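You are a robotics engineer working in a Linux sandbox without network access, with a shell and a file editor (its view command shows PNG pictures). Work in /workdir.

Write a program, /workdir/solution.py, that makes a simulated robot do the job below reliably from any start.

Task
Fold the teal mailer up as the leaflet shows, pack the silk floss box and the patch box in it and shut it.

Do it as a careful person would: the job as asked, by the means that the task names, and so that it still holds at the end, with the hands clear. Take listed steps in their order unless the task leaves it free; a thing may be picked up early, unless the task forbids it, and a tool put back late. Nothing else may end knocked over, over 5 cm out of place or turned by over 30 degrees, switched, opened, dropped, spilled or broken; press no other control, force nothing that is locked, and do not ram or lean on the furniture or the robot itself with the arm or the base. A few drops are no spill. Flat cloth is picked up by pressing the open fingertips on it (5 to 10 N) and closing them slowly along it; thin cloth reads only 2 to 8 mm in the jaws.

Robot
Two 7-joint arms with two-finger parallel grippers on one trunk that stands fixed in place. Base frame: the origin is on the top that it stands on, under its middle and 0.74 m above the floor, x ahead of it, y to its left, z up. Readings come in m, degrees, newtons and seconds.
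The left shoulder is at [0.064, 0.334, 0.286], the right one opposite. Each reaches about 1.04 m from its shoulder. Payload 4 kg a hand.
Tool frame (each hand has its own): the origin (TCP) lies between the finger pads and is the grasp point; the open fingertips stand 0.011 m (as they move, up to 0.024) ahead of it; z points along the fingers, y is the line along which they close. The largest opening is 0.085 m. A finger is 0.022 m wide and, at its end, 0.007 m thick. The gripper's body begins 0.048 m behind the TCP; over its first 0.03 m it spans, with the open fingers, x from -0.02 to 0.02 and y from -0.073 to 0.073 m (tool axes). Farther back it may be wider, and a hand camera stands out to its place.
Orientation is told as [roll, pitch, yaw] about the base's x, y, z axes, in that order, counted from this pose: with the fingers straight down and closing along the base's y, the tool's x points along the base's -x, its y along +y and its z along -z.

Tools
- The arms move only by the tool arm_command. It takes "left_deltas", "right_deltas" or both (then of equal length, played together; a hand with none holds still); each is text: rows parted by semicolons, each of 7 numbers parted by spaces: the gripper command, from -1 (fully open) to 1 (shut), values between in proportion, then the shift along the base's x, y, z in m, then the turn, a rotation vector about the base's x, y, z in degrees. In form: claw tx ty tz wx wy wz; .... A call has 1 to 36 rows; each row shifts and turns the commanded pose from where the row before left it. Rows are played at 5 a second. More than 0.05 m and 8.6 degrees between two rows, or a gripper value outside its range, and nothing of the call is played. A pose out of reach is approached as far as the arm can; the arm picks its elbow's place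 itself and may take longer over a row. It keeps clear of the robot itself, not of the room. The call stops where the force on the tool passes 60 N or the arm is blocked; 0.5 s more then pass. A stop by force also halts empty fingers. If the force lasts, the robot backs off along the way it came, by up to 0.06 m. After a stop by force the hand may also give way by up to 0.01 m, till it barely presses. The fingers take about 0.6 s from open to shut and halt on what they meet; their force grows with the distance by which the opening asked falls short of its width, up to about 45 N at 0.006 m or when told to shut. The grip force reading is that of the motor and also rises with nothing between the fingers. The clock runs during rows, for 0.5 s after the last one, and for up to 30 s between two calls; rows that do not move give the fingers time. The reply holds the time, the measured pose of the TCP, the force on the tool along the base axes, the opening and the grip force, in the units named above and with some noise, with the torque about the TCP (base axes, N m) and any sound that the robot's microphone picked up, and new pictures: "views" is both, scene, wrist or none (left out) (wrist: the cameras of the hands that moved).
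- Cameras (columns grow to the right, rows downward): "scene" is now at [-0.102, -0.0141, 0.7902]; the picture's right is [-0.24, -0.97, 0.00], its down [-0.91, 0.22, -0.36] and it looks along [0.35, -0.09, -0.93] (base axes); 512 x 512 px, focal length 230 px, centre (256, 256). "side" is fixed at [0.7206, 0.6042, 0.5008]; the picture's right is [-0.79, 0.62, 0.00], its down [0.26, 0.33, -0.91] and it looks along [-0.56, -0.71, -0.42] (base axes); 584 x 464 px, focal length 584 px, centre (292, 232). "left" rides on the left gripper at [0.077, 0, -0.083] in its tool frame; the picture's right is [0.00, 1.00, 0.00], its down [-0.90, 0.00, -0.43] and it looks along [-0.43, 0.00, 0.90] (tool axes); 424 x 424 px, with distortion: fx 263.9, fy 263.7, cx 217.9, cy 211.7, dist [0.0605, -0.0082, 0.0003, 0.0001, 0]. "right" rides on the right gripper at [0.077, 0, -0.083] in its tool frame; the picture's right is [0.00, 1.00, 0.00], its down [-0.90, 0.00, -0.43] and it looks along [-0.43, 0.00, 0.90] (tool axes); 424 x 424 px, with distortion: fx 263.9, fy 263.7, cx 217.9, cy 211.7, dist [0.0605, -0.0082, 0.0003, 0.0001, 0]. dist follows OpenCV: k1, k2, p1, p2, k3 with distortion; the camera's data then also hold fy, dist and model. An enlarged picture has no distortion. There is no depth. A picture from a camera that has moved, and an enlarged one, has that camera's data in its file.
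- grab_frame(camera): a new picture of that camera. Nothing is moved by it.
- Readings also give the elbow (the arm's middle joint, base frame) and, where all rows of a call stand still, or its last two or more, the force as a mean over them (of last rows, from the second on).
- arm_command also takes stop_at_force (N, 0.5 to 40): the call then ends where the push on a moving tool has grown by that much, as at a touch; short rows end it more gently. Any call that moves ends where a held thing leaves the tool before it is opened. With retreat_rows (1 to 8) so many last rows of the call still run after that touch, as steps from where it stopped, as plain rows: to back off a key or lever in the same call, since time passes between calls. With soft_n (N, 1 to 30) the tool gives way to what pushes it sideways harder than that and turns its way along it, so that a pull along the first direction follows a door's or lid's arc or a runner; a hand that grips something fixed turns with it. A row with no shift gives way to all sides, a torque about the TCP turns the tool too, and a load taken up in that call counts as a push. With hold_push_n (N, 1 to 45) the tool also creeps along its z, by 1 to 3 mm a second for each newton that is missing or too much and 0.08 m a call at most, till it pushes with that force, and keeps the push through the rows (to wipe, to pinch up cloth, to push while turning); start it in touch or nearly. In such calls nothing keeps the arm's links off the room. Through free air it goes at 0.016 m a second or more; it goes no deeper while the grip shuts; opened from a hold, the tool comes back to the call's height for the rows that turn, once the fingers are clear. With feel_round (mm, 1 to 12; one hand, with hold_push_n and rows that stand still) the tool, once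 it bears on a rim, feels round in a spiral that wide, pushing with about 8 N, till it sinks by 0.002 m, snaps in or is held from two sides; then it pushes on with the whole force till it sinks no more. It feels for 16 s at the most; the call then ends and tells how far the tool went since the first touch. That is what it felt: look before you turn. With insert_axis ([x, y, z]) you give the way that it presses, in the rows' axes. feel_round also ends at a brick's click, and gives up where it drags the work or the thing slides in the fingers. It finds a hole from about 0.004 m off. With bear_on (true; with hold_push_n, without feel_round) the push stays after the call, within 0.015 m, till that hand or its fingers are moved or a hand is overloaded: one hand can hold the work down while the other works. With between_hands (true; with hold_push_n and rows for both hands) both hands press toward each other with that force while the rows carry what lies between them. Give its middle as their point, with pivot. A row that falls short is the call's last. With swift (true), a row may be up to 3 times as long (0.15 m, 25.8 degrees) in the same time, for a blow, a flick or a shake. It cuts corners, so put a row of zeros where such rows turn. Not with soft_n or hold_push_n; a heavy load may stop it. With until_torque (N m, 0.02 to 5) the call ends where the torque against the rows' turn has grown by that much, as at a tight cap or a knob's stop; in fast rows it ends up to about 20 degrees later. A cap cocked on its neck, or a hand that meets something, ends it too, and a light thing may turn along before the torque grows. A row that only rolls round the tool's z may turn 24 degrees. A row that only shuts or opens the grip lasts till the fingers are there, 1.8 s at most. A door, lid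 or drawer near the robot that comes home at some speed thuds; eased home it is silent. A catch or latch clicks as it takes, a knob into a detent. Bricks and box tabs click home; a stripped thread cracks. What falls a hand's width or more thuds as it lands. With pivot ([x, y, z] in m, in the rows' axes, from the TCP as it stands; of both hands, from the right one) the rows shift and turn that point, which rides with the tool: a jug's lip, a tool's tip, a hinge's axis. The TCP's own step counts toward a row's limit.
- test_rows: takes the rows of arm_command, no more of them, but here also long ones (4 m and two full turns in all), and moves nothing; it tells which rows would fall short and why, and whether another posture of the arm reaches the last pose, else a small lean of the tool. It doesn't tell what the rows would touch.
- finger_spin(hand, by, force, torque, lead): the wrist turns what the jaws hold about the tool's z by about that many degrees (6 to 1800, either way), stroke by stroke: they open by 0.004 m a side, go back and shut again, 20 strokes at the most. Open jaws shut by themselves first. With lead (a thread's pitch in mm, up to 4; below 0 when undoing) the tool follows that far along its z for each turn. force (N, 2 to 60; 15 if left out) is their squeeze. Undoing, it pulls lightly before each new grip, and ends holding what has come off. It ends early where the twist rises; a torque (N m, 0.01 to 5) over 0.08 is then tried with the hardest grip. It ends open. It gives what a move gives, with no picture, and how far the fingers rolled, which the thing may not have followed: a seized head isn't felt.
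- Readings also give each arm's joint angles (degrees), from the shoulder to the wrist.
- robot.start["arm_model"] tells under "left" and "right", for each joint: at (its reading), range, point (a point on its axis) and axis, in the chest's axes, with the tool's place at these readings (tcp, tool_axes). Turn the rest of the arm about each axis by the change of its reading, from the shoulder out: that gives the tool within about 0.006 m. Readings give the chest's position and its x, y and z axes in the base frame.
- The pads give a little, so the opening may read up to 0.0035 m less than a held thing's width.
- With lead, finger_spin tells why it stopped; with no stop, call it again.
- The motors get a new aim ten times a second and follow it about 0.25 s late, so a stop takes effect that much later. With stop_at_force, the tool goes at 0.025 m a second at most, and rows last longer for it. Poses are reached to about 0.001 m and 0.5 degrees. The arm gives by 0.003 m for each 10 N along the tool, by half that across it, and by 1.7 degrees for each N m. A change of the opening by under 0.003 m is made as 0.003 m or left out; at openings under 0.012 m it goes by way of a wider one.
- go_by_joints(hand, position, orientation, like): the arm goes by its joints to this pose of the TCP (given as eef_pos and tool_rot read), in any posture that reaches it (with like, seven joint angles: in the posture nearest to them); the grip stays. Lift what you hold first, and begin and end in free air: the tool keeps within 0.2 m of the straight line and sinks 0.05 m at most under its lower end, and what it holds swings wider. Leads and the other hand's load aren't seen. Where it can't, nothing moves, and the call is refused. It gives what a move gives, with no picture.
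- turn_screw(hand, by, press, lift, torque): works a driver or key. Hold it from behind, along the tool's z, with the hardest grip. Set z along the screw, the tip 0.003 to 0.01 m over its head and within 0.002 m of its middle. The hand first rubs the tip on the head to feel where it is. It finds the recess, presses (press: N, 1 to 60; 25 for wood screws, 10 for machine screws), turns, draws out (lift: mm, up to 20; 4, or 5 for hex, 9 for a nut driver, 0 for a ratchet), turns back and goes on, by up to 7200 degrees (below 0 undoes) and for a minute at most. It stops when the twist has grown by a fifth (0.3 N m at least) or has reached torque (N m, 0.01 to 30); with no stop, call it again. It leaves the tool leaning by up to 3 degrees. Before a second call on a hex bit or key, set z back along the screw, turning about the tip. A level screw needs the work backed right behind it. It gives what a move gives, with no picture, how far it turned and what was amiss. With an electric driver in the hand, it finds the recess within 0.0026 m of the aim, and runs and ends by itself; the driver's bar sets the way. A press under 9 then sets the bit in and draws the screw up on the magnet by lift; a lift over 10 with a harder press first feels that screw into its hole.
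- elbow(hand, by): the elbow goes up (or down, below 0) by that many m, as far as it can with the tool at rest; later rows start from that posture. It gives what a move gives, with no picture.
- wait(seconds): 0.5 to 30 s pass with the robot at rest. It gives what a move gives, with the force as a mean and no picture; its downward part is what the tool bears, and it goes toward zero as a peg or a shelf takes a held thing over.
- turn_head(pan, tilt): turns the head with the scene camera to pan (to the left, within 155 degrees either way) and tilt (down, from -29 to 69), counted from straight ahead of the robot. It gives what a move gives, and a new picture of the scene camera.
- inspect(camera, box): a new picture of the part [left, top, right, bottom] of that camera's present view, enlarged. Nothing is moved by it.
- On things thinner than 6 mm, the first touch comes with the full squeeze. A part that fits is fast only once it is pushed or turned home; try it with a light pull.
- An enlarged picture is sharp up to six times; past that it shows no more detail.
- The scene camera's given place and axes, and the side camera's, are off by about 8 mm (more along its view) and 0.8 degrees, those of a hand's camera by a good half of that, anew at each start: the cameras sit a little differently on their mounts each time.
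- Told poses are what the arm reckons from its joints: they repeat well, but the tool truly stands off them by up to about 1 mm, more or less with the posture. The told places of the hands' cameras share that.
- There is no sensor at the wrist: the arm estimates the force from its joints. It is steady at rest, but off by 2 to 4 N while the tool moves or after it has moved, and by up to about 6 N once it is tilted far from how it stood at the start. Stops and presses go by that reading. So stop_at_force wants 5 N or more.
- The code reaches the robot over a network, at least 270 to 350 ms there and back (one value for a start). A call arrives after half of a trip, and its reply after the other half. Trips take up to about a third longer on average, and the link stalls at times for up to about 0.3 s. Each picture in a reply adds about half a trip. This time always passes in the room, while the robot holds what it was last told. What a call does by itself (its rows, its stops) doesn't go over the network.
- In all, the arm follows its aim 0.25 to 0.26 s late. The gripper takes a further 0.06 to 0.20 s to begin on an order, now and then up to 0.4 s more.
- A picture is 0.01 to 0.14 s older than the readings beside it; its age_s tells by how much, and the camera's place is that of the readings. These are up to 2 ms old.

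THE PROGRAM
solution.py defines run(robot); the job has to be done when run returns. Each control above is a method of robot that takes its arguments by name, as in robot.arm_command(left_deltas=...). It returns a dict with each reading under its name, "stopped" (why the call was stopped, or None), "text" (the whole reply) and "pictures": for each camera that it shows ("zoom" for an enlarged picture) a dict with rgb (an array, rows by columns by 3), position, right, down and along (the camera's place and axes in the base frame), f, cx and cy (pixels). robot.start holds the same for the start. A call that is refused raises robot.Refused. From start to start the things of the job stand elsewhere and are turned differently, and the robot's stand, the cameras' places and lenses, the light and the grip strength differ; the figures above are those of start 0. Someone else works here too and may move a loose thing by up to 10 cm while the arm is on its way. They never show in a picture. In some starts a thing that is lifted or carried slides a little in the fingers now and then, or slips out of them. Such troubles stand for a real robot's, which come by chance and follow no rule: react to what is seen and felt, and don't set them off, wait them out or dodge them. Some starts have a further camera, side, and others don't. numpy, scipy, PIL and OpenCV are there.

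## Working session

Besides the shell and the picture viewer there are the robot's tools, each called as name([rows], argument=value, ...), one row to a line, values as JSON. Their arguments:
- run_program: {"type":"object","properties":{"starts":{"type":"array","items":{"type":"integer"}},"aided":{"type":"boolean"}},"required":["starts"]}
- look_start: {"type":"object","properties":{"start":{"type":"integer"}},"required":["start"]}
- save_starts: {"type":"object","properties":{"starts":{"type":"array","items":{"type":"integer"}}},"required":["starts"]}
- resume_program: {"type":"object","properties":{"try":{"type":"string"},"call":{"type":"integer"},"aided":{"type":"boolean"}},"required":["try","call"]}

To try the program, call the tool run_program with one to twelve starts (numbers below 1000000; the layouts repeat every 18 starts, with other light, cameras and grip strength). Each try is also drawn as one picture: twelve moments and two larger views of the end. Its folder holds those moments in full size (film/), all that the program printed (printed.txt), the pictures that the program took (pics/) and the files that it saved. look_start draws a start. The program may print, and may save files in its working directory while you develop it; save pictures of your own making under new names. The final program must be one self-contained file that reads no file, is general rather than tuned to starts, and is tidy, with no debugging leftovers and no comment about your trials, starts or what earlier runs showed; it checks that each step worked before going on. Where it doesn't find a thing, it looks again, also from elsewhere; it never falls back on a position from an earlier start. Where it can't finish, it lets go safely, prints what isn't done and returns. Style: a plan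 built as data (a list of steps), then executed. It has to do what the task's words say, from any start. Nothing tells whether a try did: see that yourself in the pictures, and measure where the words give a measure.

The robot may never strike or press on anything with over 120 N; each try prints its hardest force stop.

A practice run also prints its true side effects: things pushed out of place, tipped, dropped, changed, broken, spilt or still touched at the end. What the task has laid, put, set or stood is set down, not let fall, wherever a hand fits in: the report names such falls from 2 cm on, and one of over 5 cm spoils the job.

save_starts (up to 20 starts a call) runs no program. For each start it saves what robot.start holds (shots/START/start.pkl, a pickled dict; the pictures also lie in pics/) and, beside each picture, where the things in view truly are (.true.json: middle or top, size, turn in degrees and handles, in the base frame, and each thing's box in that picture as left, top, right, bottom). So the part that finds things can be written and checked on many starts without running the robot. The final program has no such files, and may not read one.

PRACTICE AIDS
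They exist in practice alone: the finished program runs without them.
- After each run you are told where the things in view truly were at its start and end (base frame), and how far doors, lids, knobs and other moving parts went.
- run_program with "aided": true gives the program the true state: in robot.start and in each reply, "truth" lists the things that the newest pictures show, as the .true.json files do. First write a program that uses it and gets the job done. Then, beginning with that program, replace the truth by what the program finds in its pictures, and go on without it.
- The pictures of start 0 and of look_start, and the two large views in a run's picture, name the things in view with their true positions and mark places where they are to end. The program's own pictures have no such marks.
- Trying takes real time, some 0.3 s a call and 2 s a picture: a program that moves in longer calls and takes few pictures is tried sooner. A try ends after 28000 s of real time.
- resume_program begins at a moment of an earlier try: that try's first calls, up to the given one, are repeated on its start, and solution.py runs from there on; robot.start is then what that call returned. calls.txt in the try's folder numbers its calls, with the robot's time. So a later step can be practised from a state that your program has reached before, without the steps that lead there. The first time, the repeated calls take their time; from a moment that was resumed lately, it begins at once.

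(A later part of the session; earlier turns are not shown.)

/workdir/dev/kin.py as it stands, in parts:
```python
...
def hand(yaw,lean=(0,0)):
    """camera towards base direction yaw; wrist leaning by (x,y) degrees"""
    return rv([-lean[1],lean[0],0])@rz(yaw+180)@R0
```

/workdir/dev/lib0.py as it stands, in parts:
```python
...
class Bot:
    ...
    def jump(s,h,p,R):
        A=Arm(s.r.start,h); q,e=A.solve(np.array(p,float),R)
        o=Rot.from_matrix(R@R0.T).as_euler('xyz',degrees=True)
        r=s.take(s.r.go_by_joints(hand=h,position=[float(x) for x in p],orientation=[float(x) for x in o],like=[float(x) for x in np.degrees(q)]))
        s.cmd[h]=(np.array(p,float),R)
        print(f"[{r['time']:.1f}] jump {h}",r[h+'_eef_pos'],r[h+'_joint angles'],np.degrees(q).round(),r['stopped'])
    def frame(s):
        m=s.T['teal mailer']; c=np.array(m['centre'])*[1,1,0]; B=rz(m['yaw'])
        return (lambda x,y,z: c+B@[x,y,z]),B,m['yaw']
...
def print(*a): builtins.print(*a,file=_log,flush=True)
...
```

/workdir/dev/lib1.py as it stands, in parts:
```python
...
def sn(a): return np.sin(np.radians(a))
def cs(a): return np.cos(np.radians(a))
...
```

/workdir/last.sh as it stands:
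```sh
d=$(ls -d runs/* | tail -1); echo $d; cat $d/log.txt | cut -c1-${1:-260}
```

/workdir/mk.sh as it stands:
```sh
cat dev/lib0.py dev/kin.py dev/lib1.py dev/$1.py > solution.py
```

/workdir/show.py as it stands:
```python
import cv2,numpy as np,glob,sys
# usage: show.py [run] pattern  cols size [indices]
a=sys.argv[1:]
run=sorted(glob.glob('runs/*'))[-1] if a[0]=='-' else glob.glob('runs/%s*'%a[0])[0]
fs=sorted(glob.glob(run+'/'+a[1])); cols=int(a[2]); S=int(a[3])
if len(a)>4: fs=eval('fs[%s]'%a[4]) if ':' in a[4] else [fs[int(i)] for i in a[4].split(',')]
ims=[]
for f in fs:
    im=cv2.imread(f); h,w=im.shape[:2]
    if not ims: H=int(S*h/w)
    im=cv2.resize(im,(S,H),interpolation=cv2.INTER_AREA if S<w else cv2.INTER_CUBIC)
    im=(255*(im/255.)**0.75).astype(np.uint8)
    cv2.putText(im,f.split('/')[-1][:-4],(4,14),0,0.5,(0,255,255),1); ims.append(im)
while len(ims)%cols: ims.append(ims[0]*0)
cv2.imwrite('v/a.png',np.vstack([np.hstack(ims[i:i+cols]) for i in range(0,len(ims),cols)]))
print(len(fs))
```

run_program(starts=[4], aided=true)

```text
start 4: the program ran to its end; ended at 69 s after 32 calls; force stops 0; side effects: gift mailer right side is still touched; picture: runs/019_start4/film.png
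truly, at the start (base frame, m): teal mailer middle [0.166, -0.089, 0.002], turned 97.0 degrees; silk floss box middle [0.177, -0.412, 0.008], turned -105.0 degrees; teal mailer inside top [0.162, -0.09, 0.003], turned 97.0 degrees; patch box middle [0.168, 0.343, 0.008], turned -126.0 degrees; teal mailer right front ear middle [0.227, 0.02, 0.002], turned to -0.0 degrees (shut 90.0, open 0.0); teal mailer front wall middle [0.241, -0.08, 0.002], turned to 0.0 degrees (shut 90.0, open 0.0)
truly, at the end (base frame, m): teal mailer middle [0.164, -0.091, 0.002], turned 97.0 degrees; silk floss box middle [0.177, -0.412, 0.008], turned -105.0 degrees; teal mailer inside top [0.16, -0.091, 0.003], turned 97.0 degrees; patch box middle [0.168, 0.343, 0.008], turned -126.0 degrees; teal mailer right outer wall middle [0.151, 0.02, 0.001], turned to -0.2 degrees (shut 90.0, open 0.0); teal mailer right wall top middle [0.147, 0.052, 0.001], turned to 1.7 degrees (shut 90.0, open 0.0); teal mailer right back ear middle [0.078, 0.0, 0.002], turned to 0.4 degrees (shut 90.0, open 0.0); teal mailer right inner wall middle [0.143, 0.083, 0.002], turned to 0.0 degrees (shut 90.0, open 0.0); teal mailer right front ear middle [0.207, 0.015, 0.028], turned to -16.0 degrees (shut 90.0, open 0.0); teal mailer front wall middle [0.214, -0.085, 0.03], turned to 84.5 degrees (shut 90.0, open 0.0); teal mailer left front ear middle [0.231, -0.183, 0.028], turned to -16.0 degrees (shut 90.0, open 0.0); teal mailer right lid wing middle [0.004, -0.017, 0.002], turned to 0.3 degrees (shut 90.0, open 0.0); teal mailer back wall middle [0.088, -0.1, 0.002], turned to 0.1 degrees (shut 90.0, open 0.0); teal mailer lid middle [0.014, -0.109, 0.002], turned to -0.0 degrees (shut 90.0, open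 0.0); teal mailer left outer wall middle [0.177, -0.202, 0.002], turned to 0.0 degrees (shut 90.0, open 0.0); teal mailer left wall top middle [0.181, -0.234, 0.002], turned to -0.0 degrees (shut 90.0, open 0.0)
truly, parts that move: teal mailer right front ear turns from 90 (shut) to 0 (open) degrees: -0 at the start, -31 to -0 on the way, -16 at the end; teal mailer front wall turns from 90 (shut) to 0 (open) degrees: 0 at the start, 0 to 151.2 on the way, 84.5 at the end; teal mailer right outer wall turns from 90 (shut) to 0 (open) degrees: -0 at the start, -0.2 to 0.1 on the way, -0.2 at the end; teal mailer right wall top turns from 90 (shut) to 0 (open) degrees: -0 at the start, -0 to 1.7 on the way, 1.7 at the end; teal mailer right inner wall turns from 90 (shut) to 0 (open) degrees: -0 at the start, -0 to -0 on the way, 0 at the end; teal mailer right back ear turns from 90 (shut) to 0 (open) degrees: 0 at the start, 0 to 0.4 on the way, 0.4 at the end; teal mailer back wall turns from 90 (shut) to 0 (open) degrees: -0 at the start, -0 to 0.1 on the way, 0.1 at the end; teal mailer left front ear turns from 90 (shut) to 0 (open) degrees: -0 at the start, -31 to -0 on the way, -16 at the end
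```

```bash
cd /workdir; sh last.sh; python3 show.py - 'pics/*zoom.png' 3 400 1:
```

```text
runs/019_start4
[17.3] jump left [0.2202, 0.0001, 0.1996] [65.7, 15.3, 2.3, 110.2, -0.7, 54.6, -143.3] [  64.   15.    1.  110.   -0.   55. -144.] None
[22]  l [ 0.1381 -0.1071  0.0038] e [ 0.   0.3 13.8] 0.3 F [-1.3, 8.6, 30.8] 0.0 
[28.8] jump right [0.3201, -0.1396, 0.1507] [36.2, 15.1, 0.5, 122.4, -0.4, 42.5, -28.4] [ 36.  15.   1. 122.  -0.  42. -29.] None
[33]  r [ 0.2845 -0.1101  0.0007] e [6.6 0.4 1. ] 0.9 F [13.1, -3.8, -1.2] 0.0 
edge [0.0565 0.0005] 0.0565
  10 F=8.2 | [0.166, -0.09, 0.002] 97.0 0 [7.9, 0.0, -0.9] [ 5.6  0.2 -0.1]
  25  | [0.165, -0.09, 0.002] 97.0 0 [-1.1, 0.0, -1.5] [-0.   0.6  0.1]
FAIL
[41]  r [ 0.2836 -0.1096  0.0014] e [8.6 1.2 1.7] 1.4 F [14.5, -3.3, -0.6] 0.0 
edge [0.0558 0.0011] 0.0565
  10 F=8.7 | [0.164, -0.091, 0.002] 97.0 0 [10.8, 0.8, -2.4] [7.7 1.  0.8]
  25 F=22.2 | [0.164, -0.091, 0.002] 97.0 0 [7.1, -1.1, -3.6] [6.2 0.7 0.7]
  60 F=50.5 | [0.164, -0.091, 0.002] 97.0 0 [16.4, -2.5, 12.0] [10.8  1.2  6.1]
  100 F=95.9 | [0.164, -0.091, 0.001] 97.0 0 [0.7, -1.4, 36.3] [ 0.3  0.1 14.4]
rest F=47.1 | [0.164, -0.091, 0.002] 97.0 0
[56]  l [0.1191 0.0195 0.0027] e [-0.2 -0.7 12.7] 0.3 F [-2.4, 3.6, 36.0] 0.0 
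  90 F=88.9 rT=1.7 | [0.164, -0.091, 0.002] 97.0 0 [3.7, 0.8, -0.8] [ 1.  -0.1 -0.1]
  120 F=118.4 rT=1.7 | [0.164, -0.091, 0.002] 97.0 0 [3.5, 0.1, 1.1] [ 0.9 -0.2  1.4]
  140 F=137.1 lfe=-1.7 rfe=-2.7 rT=1.7 | [0.164, -0.091, 0.002] 97.0 0 [2.4, -0.9, 3.6] [ 1.4 -0.1  2.1]
  160 F=143.1 lfe=-9.3 rfe=-9.9 rT=1.7 | [0.164, -0.091, 0.002] 97.0 0 [8.8, -3.1, 24.0] [4.7 0.8 9.6]
  170 F=146.9 lfe=-19.6 rfe=-19.7 rT=1.7 | [0.164, -0.091, 0.002] 97.0 0 [7.9, -2.5, 26.0] [ 4.5  0.6 10.5]
  180 F=150.8 lfe=-28.4 rfe=-28.4 rT=1.7 | [0.164, -0.091, 0.002] 97.0 0 [7.3, -2.0, 31.1] [ 4.4  0.6 11.6]
rest F=84.5 lfe=-16.0 rfe=-16.0 rT=1.7 | [0.164, -0.091, 0.002] 97.0 0
3
```

View /workdir/v/a.png

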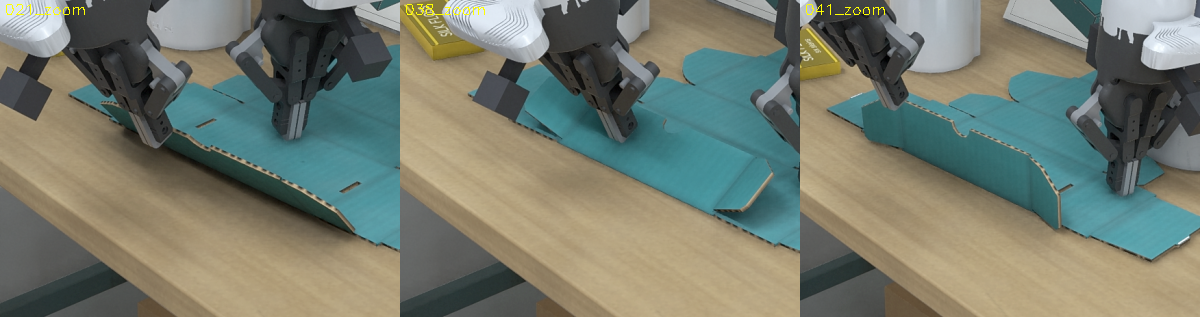

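```bash
cd /workdir; cat > dev/e5.py <<'E'
import pickle
def run(robot):
    b=Bot(robot); W,B,yaw=b.frame(); out=[]
    b.jump('right',[0.3,-0.6,0.3],hand(0))
    for k,(h,az) in enumerate((('left',0),('left',-90),('left',-180))):
        c=W(0,0.06,0); R=hand(az); d=np.array([cs(az),sn(az),0])
        if az==-180: c=c+[0.1,0,0]
        p=c+0.08*d+[0,0,0.25]
        try: b.jump(h,p,R)
        except robot.Refused as e: print(e); continue
        out.append(robot.grab_frame(camera=h)['pictures'][h])
        for box in ([0,0,212,212],[212,0,424,212],[0,212,212,424],[212,212,424,424],[106,106,318,318]):
            out.append(robot.inspect(camera=h,box=box)['pictures']['zoom'])
    pickle.dump((out,b.T),open('top.pkl','wb'))
E
sh mk.sh e5
```

```text
(no output)
```

run_program(starts=[1], aided=true)

```text
start 1: the program ran to its end; ended at 38 s after 22 calls; force stops 0; side effects: none; picture: runs/020_start1/film.png
truly, at the start (base frame, m): teal mailer middle [0.194, -0.116, 0.002], turned -154.0 degrees; silk floss box middle [0.138, -0.557, 0.008], turned 18.0 degrees; teal mailer inside top [0.196, -0.119, 0.003], turned -154.0 degrees; patch box middle [0.18, 0.09, 0.008], turned 57.0 degrees; teal mailer left inner wall middle [0.351, -0.039, 0.002], turned to -0.0 degrees (shut 90.0, open 0.0); teal mailer left wall top middle [0.323, -0.052, 0.002], turned to -0.0 degrees (shut 90.0, open 0.0); teal mailer left back ear middle [0.317, -0.138, 0.002], turned to 0.0 degrees (shut 90.0, open 0.0); teal mailer left lid wing middle [0.344, -0.21, 0.002], turned to 0.0 degrees (shut 90.0, open 0.0); teal mailer left outer wall middle [0.295, -0.066, 0.002], turned to -0.0 degrees (shut 90.0, open 0.0); teal mailer left front ear middle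 [0.252, -0.005, 0.002], turned to -0.0 degrees (shut 90.0, open 0.0); teal mailer back wall middle [0.228, -0.184, 0.002], turned to -0.0 degrees (shut 90.0, open 0.0); teal mailer lid middle [0.261, -0.251, 0.002], turned to -0.0 degrees (shut 90.0, open 0.0)
truly, at the end (base frame, m): teal mailer middle [0.194, -0.116, 0.002], turned -154.0 degrees; silk floss box middle [0.138, -0.557, 0.008], turned 18.0 degrees; teal mailer inside top [0.196, -0.119, 0.003], turned -154.0 degrees; patch box middle [0.18, 0.09, 0.008], turned 57.0 degrees; teal mailer back wall middle [0.228, -0.184, 0.002], turned to -0.0 degrees (shut 90.0, open 0.0); teal mailer left back ear middle [0.317, -0.138, 0.002], turned to 0.0 degrees (shut 90.0, open 0.0); teal mailer lid middle [0.261, -0.251, 0.002], turned to -0.0 degrees (shut 90.0, open 0.0); teal mailer left lid wing middle [0.344, -0.21, 0.002], turned to 0.0 degrees (shut 90.0, open 0.0); teal mailer left outer wall middle [0.295, -0.066, 0.002], turned to -0.0 degrees (shut 90.0, open 0.0); teal mailer right back ear middle [0.137, -0.227, 0.002], turned to 0.0 degrees (shut 90.0, open 0.0); teal mailer right lid wing middle [0.178, -0.292, 0.002], turned to 0.0 degrees (shut 90.0, open 0.0); teal mailer left wall top middle [0.323, -0.052, 0.002], turned to -0.0 degrees (shut 90.0, open 0.0); teal mailer front wall middle [0.161, -0.048, 0.002], turned to 0.0 degrees (shut 90.0, open 0.0); teal mailer right outer wall middle [0.094, -0.165, 0.002], turned to -0.0 degrees (shut 90.0, open 0.0); teal mailer tuck flap middle [0.292, -0.314, 0.002], turned to -0.0 degrees (shut 90.0, open 0.0); teal mailer left front ear middle [0.252, -0.005, 0.002], turned to -0.0 degrees (shut 90.0, open 0.0)
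truly, parts that move: teal mailer left inner wall turns from 90 (shut) to 0 (open) degrees: -0 at the start, -0 to -0 on the way, -0 at the end; teal mailer left wall top turns from 90 (shut) to 0 (open) degrees: -0 at the start, -0 to -0 on the way, -0 at the end; teal mailer left back ear turns from 90 (shut) to 0 (open) degrees: 0 at the start, 0 to 0 on the way, 0 at the end; teal mailer left lid wing turns from 90 (shut) to 0 (open) degrees: 0 at the start, 0 to 0 on the way, 0 at the end; teal mailer left outer wall turns from 90 (shut) to 0 (open) degrees: -0 at the start, -0 to -0 on the way, -0 at the end; teal mailer left front ear turns from 90 (shut) to 0 (open) degrees: -0 at the start, -0 to -0 on the way, -0 at the end; teal mailer back wall turns from 90 (shut) to 0 (open) degrees: -0 at the start, -0 to -0 on the way, -0 at the end; teal mailer lid turns from 90 (shut) to 0 (open) degrees: -0 at the start, -0 to -0 on the way, -0 at the end
```

```bash
cd /workdir; sh last.sh; cat > dev/rect.py <<'E'
import pickle,glob,numpy as np,cv2
out,T=pickle.load(open(glob.glob('runs/020*/top.pkl')[0],'rb'))
m=T['teal mailer']; a=np.radians(m['yaw']); c=np.array(m['centre'])*[1,1,0]
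print(m,[ (k,v) for k,v in out[1].items() if k!='rgb'])
S=3000
gx,gy=np.meshgrid(np.arange(-0.215,0.215,1/S),np.arange(0.26,-0.115,-1/S))
P=np.stack([c[0]+gx*np.cos(a)-gy*np.sin(a),c[1]+gx*np.sin(a)+gy*np.cos(a),0*gx+0.003],-1)
for k in range(len(out)//6):
    im=np.zeros(gx.shape+(3,),np.uint8)
    for p in out[6*k+1:6*k+6]:
        d=P-p['position']; z=d@p['along']; u=p['cx']+p['f']*(d@p['right'])/z; v=p['cy']+p['f']*(d@p['down'])/z
        H,W=p['rgb'].shape[:2]; ok=(u>1)&(v>1)&(u<W-2)&(v<H-2)
        im[ok]=cv2.remap(p['rgb'],(u-.5).astype('f'),(v-.5).astype('f'),cv2.INTER_CUBIC)[ok]
    cv2.imwrite('v/top%d.png'%k,(255*(im[...,::-1]/255.)**0.7).astype(np.uint8))
E
python3 dev/rect.py
```

```text
runs/020_start1
[7.8] jump right [0.3001, -0.6006, 0.2999] [-50.9, 8.5, -2.9, 98.6, 0.8, 73.0, 47.7] [-49.   8.  -1.  99.   0.  73.  48.] None
[19.1] jump left [0.3002, -0.1697, 0.2504] [64.5, 35.8, 0.7, 66.5, -0.5, 77.5, -63.8] [ 64.  36.   0.  66.  -0.  78. -64.] None
[26.8] jump left [0.2199, -0.2499, 0.2502] [73.5, 43.3, -2.2, 52.6, 1.5, 83.9, 14.6] [74. 43. -0. 53.  0. 84. 15.] None
[35.3] jump left [0.2405, -0.1697, 0.2497] [67.1, 32.8, -5.0, 72.1, 2.8, 75.0, 108.0] [ 70.  33.  -1.  72.   0.  75. 110.] None
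{'name': 'teal mailer', 'centre': [0.194, -0.116, 0.002], 'size': [0.166, 0.095, 0.003], 'yaw': -154.0, 'tilt': 0, 'foot_top_z': [0.0, 0.003]} [('position', array([ 0.3771, -0.1692,  0.3329])), ('right', array([-0.0016, -1.    ,  0.0022])), ('down', array([-0.9032,  0.0024,  0.4291])), ('along', array([-0.4291, -0.0013, -0.9032])), ('f', 544.6), ('cx', 433.8), ('cy', 423.3), ('age_s', 0.049)]
```

View /workdir/v/top0.png

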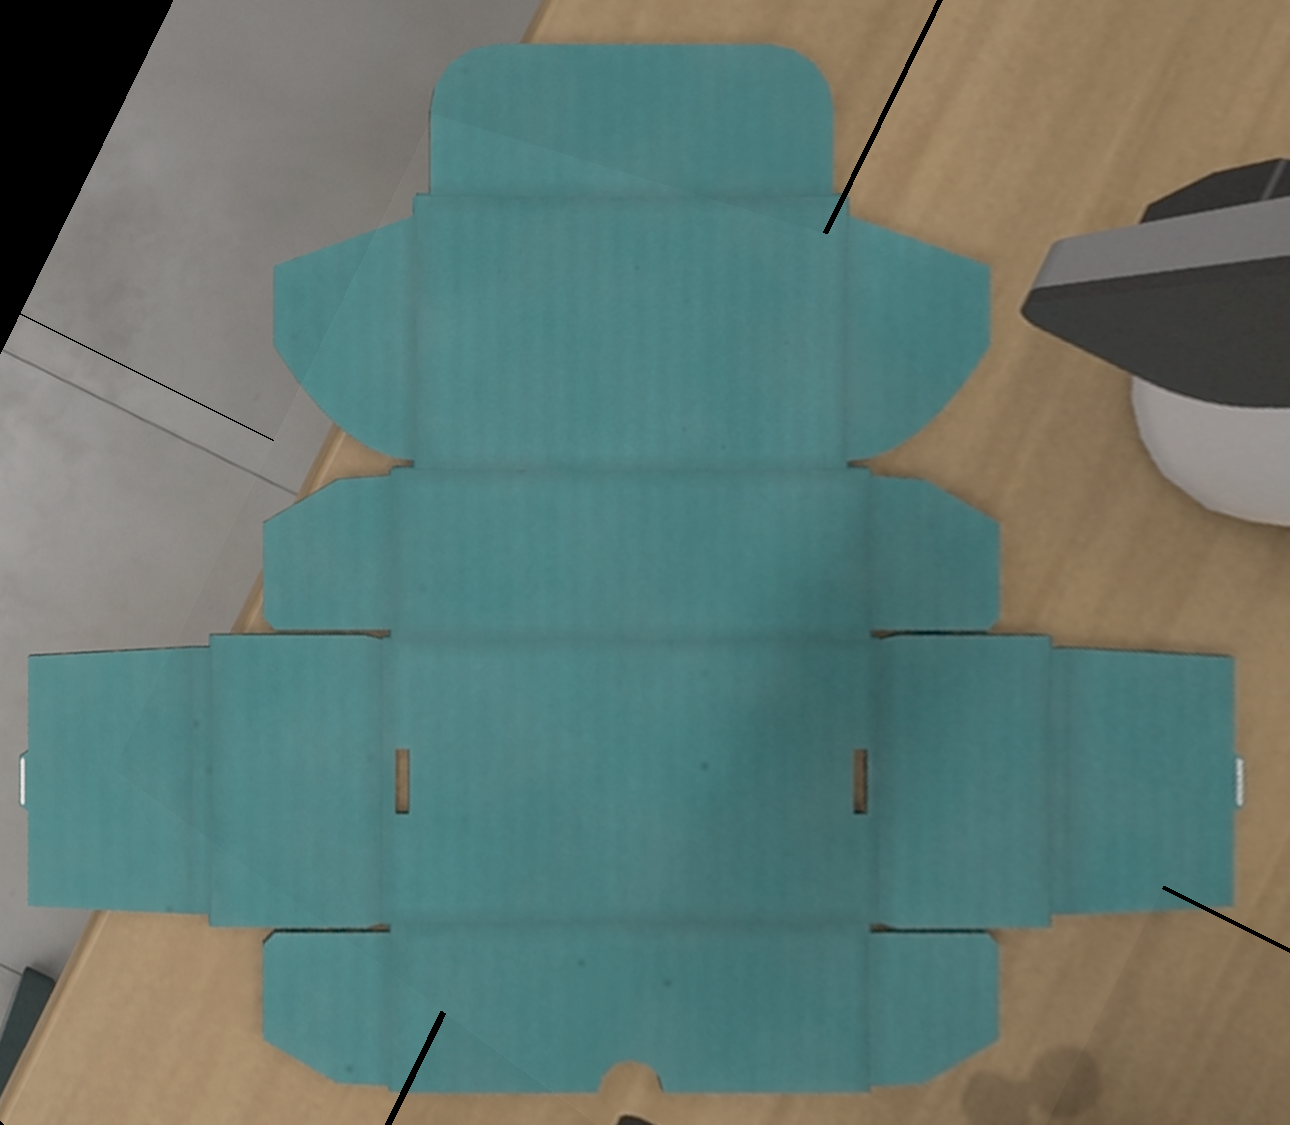

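```bash
cd /workdir; cat > dev/tab.py <<'E'
import pickle,numpy as np,cv2,json,glob
S=170; ims=[]
gx,gy=np.meshgrid(np.arange(0.8,-0.6,-1/S),np.arange(0.95,-0.95,-1/S),indexing='ij')
P=np.stack([gx,gy,0*gx],-1)
for s in range(18):
    p=pickle.load(open(f'shots/{s}/start.pkl','rb'))['pictures']['scene']
    d=P-p['position']; z=d@p['along']; u=p['cx']+p['f']*(d@p['right'])/z; v=p['cy']+p['f']*(d@p['down'])/z
    im=cv2.remap(p['rgb'],u.astype('f'),v.astype('f'),cv2.INTER_LINEAR)[...,::-1].copy()
    for x in(0.3,0,-0.3): cv2.line(im,(0,int((0.8-x)*S)),(999,int((0.8-x)*S)),(0,255,255),1)
    for y in(0.6,0,-0.6): cv2.line(im,(int((0.95-y)*S),0),(int((0.95-y)*S),999),(0,255,255),1)
    cv2.putText(im,str(s),(3,15),0,0.6,(0,0,255),2); ims.append(im)
ims+=[ims[0]*0]*2
cv2.imwrite('v/a.png',np.vstack([np.hstack(ims[i:i+5]) for i in range(0,20,5)]))
p=json.load(open('runs/016_start4/pics/009_zoom.json'))
def bp(u,v):
    r=np.array(p['along'])+np.array(p['right'])*(u-p['cx'])/p['f']+np.array(p['down'])*(v-p['cy'])/p['f']; o=np.array(p['position']); return (o-r*o[1]/r[1]).round(3)
print([k for k in p]); 
try: print([bp(*x) for x in((482,150),(507,2),(493,2),(521,2),(515,130),(463,205),(463,240),(425,178))])
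except Exception as e: print(e,p)
for s in(3,15):
  for f in glob.glob(f'shots/{s}/pics/*scene*.true.json'):
    print([t for t in json.load(open(f))['things'] if 'leaf' in t['name']])
E
python3 dev/tab.py
```

```text
['position', 'right', 'down', 'along', 'f', 'cx', 'cy', 'age_s']
[array([-0.025,  0.   ,  0.099]), array([-0.043,  0.   ,  0.265]), array([-0.019,  0.   ,  0.269]), array([-0.067,  0.   ,  0.261]), array([-0.082,  0.   ,  0.109]), array([0.   , 0.   , 0.038]), array([-0.005,  0.   , -0.008]), array([0.068, 0.   , 0.092])]
[{'name': 'mailer leaflet', 'centre': [0.485, -0.28, 0.133], 'size': [0.42, 0.193, 0.265], 'yaw': -90.0, 'tilt': 0, 'foot_top_z': [0.0, 0.265], 'box': [143, 127, 281, 257]}]
[{'name': 'mailer leaflet', 'centre': [0.453, -0.246, 0.133], 'size': [0.42, 0.193, 0.265], 'yaw': -109.0, 'tilt': 0, 'foot_top_z': [0.0, 0.265], 'box': [193, 162, 304, 237]}]
```

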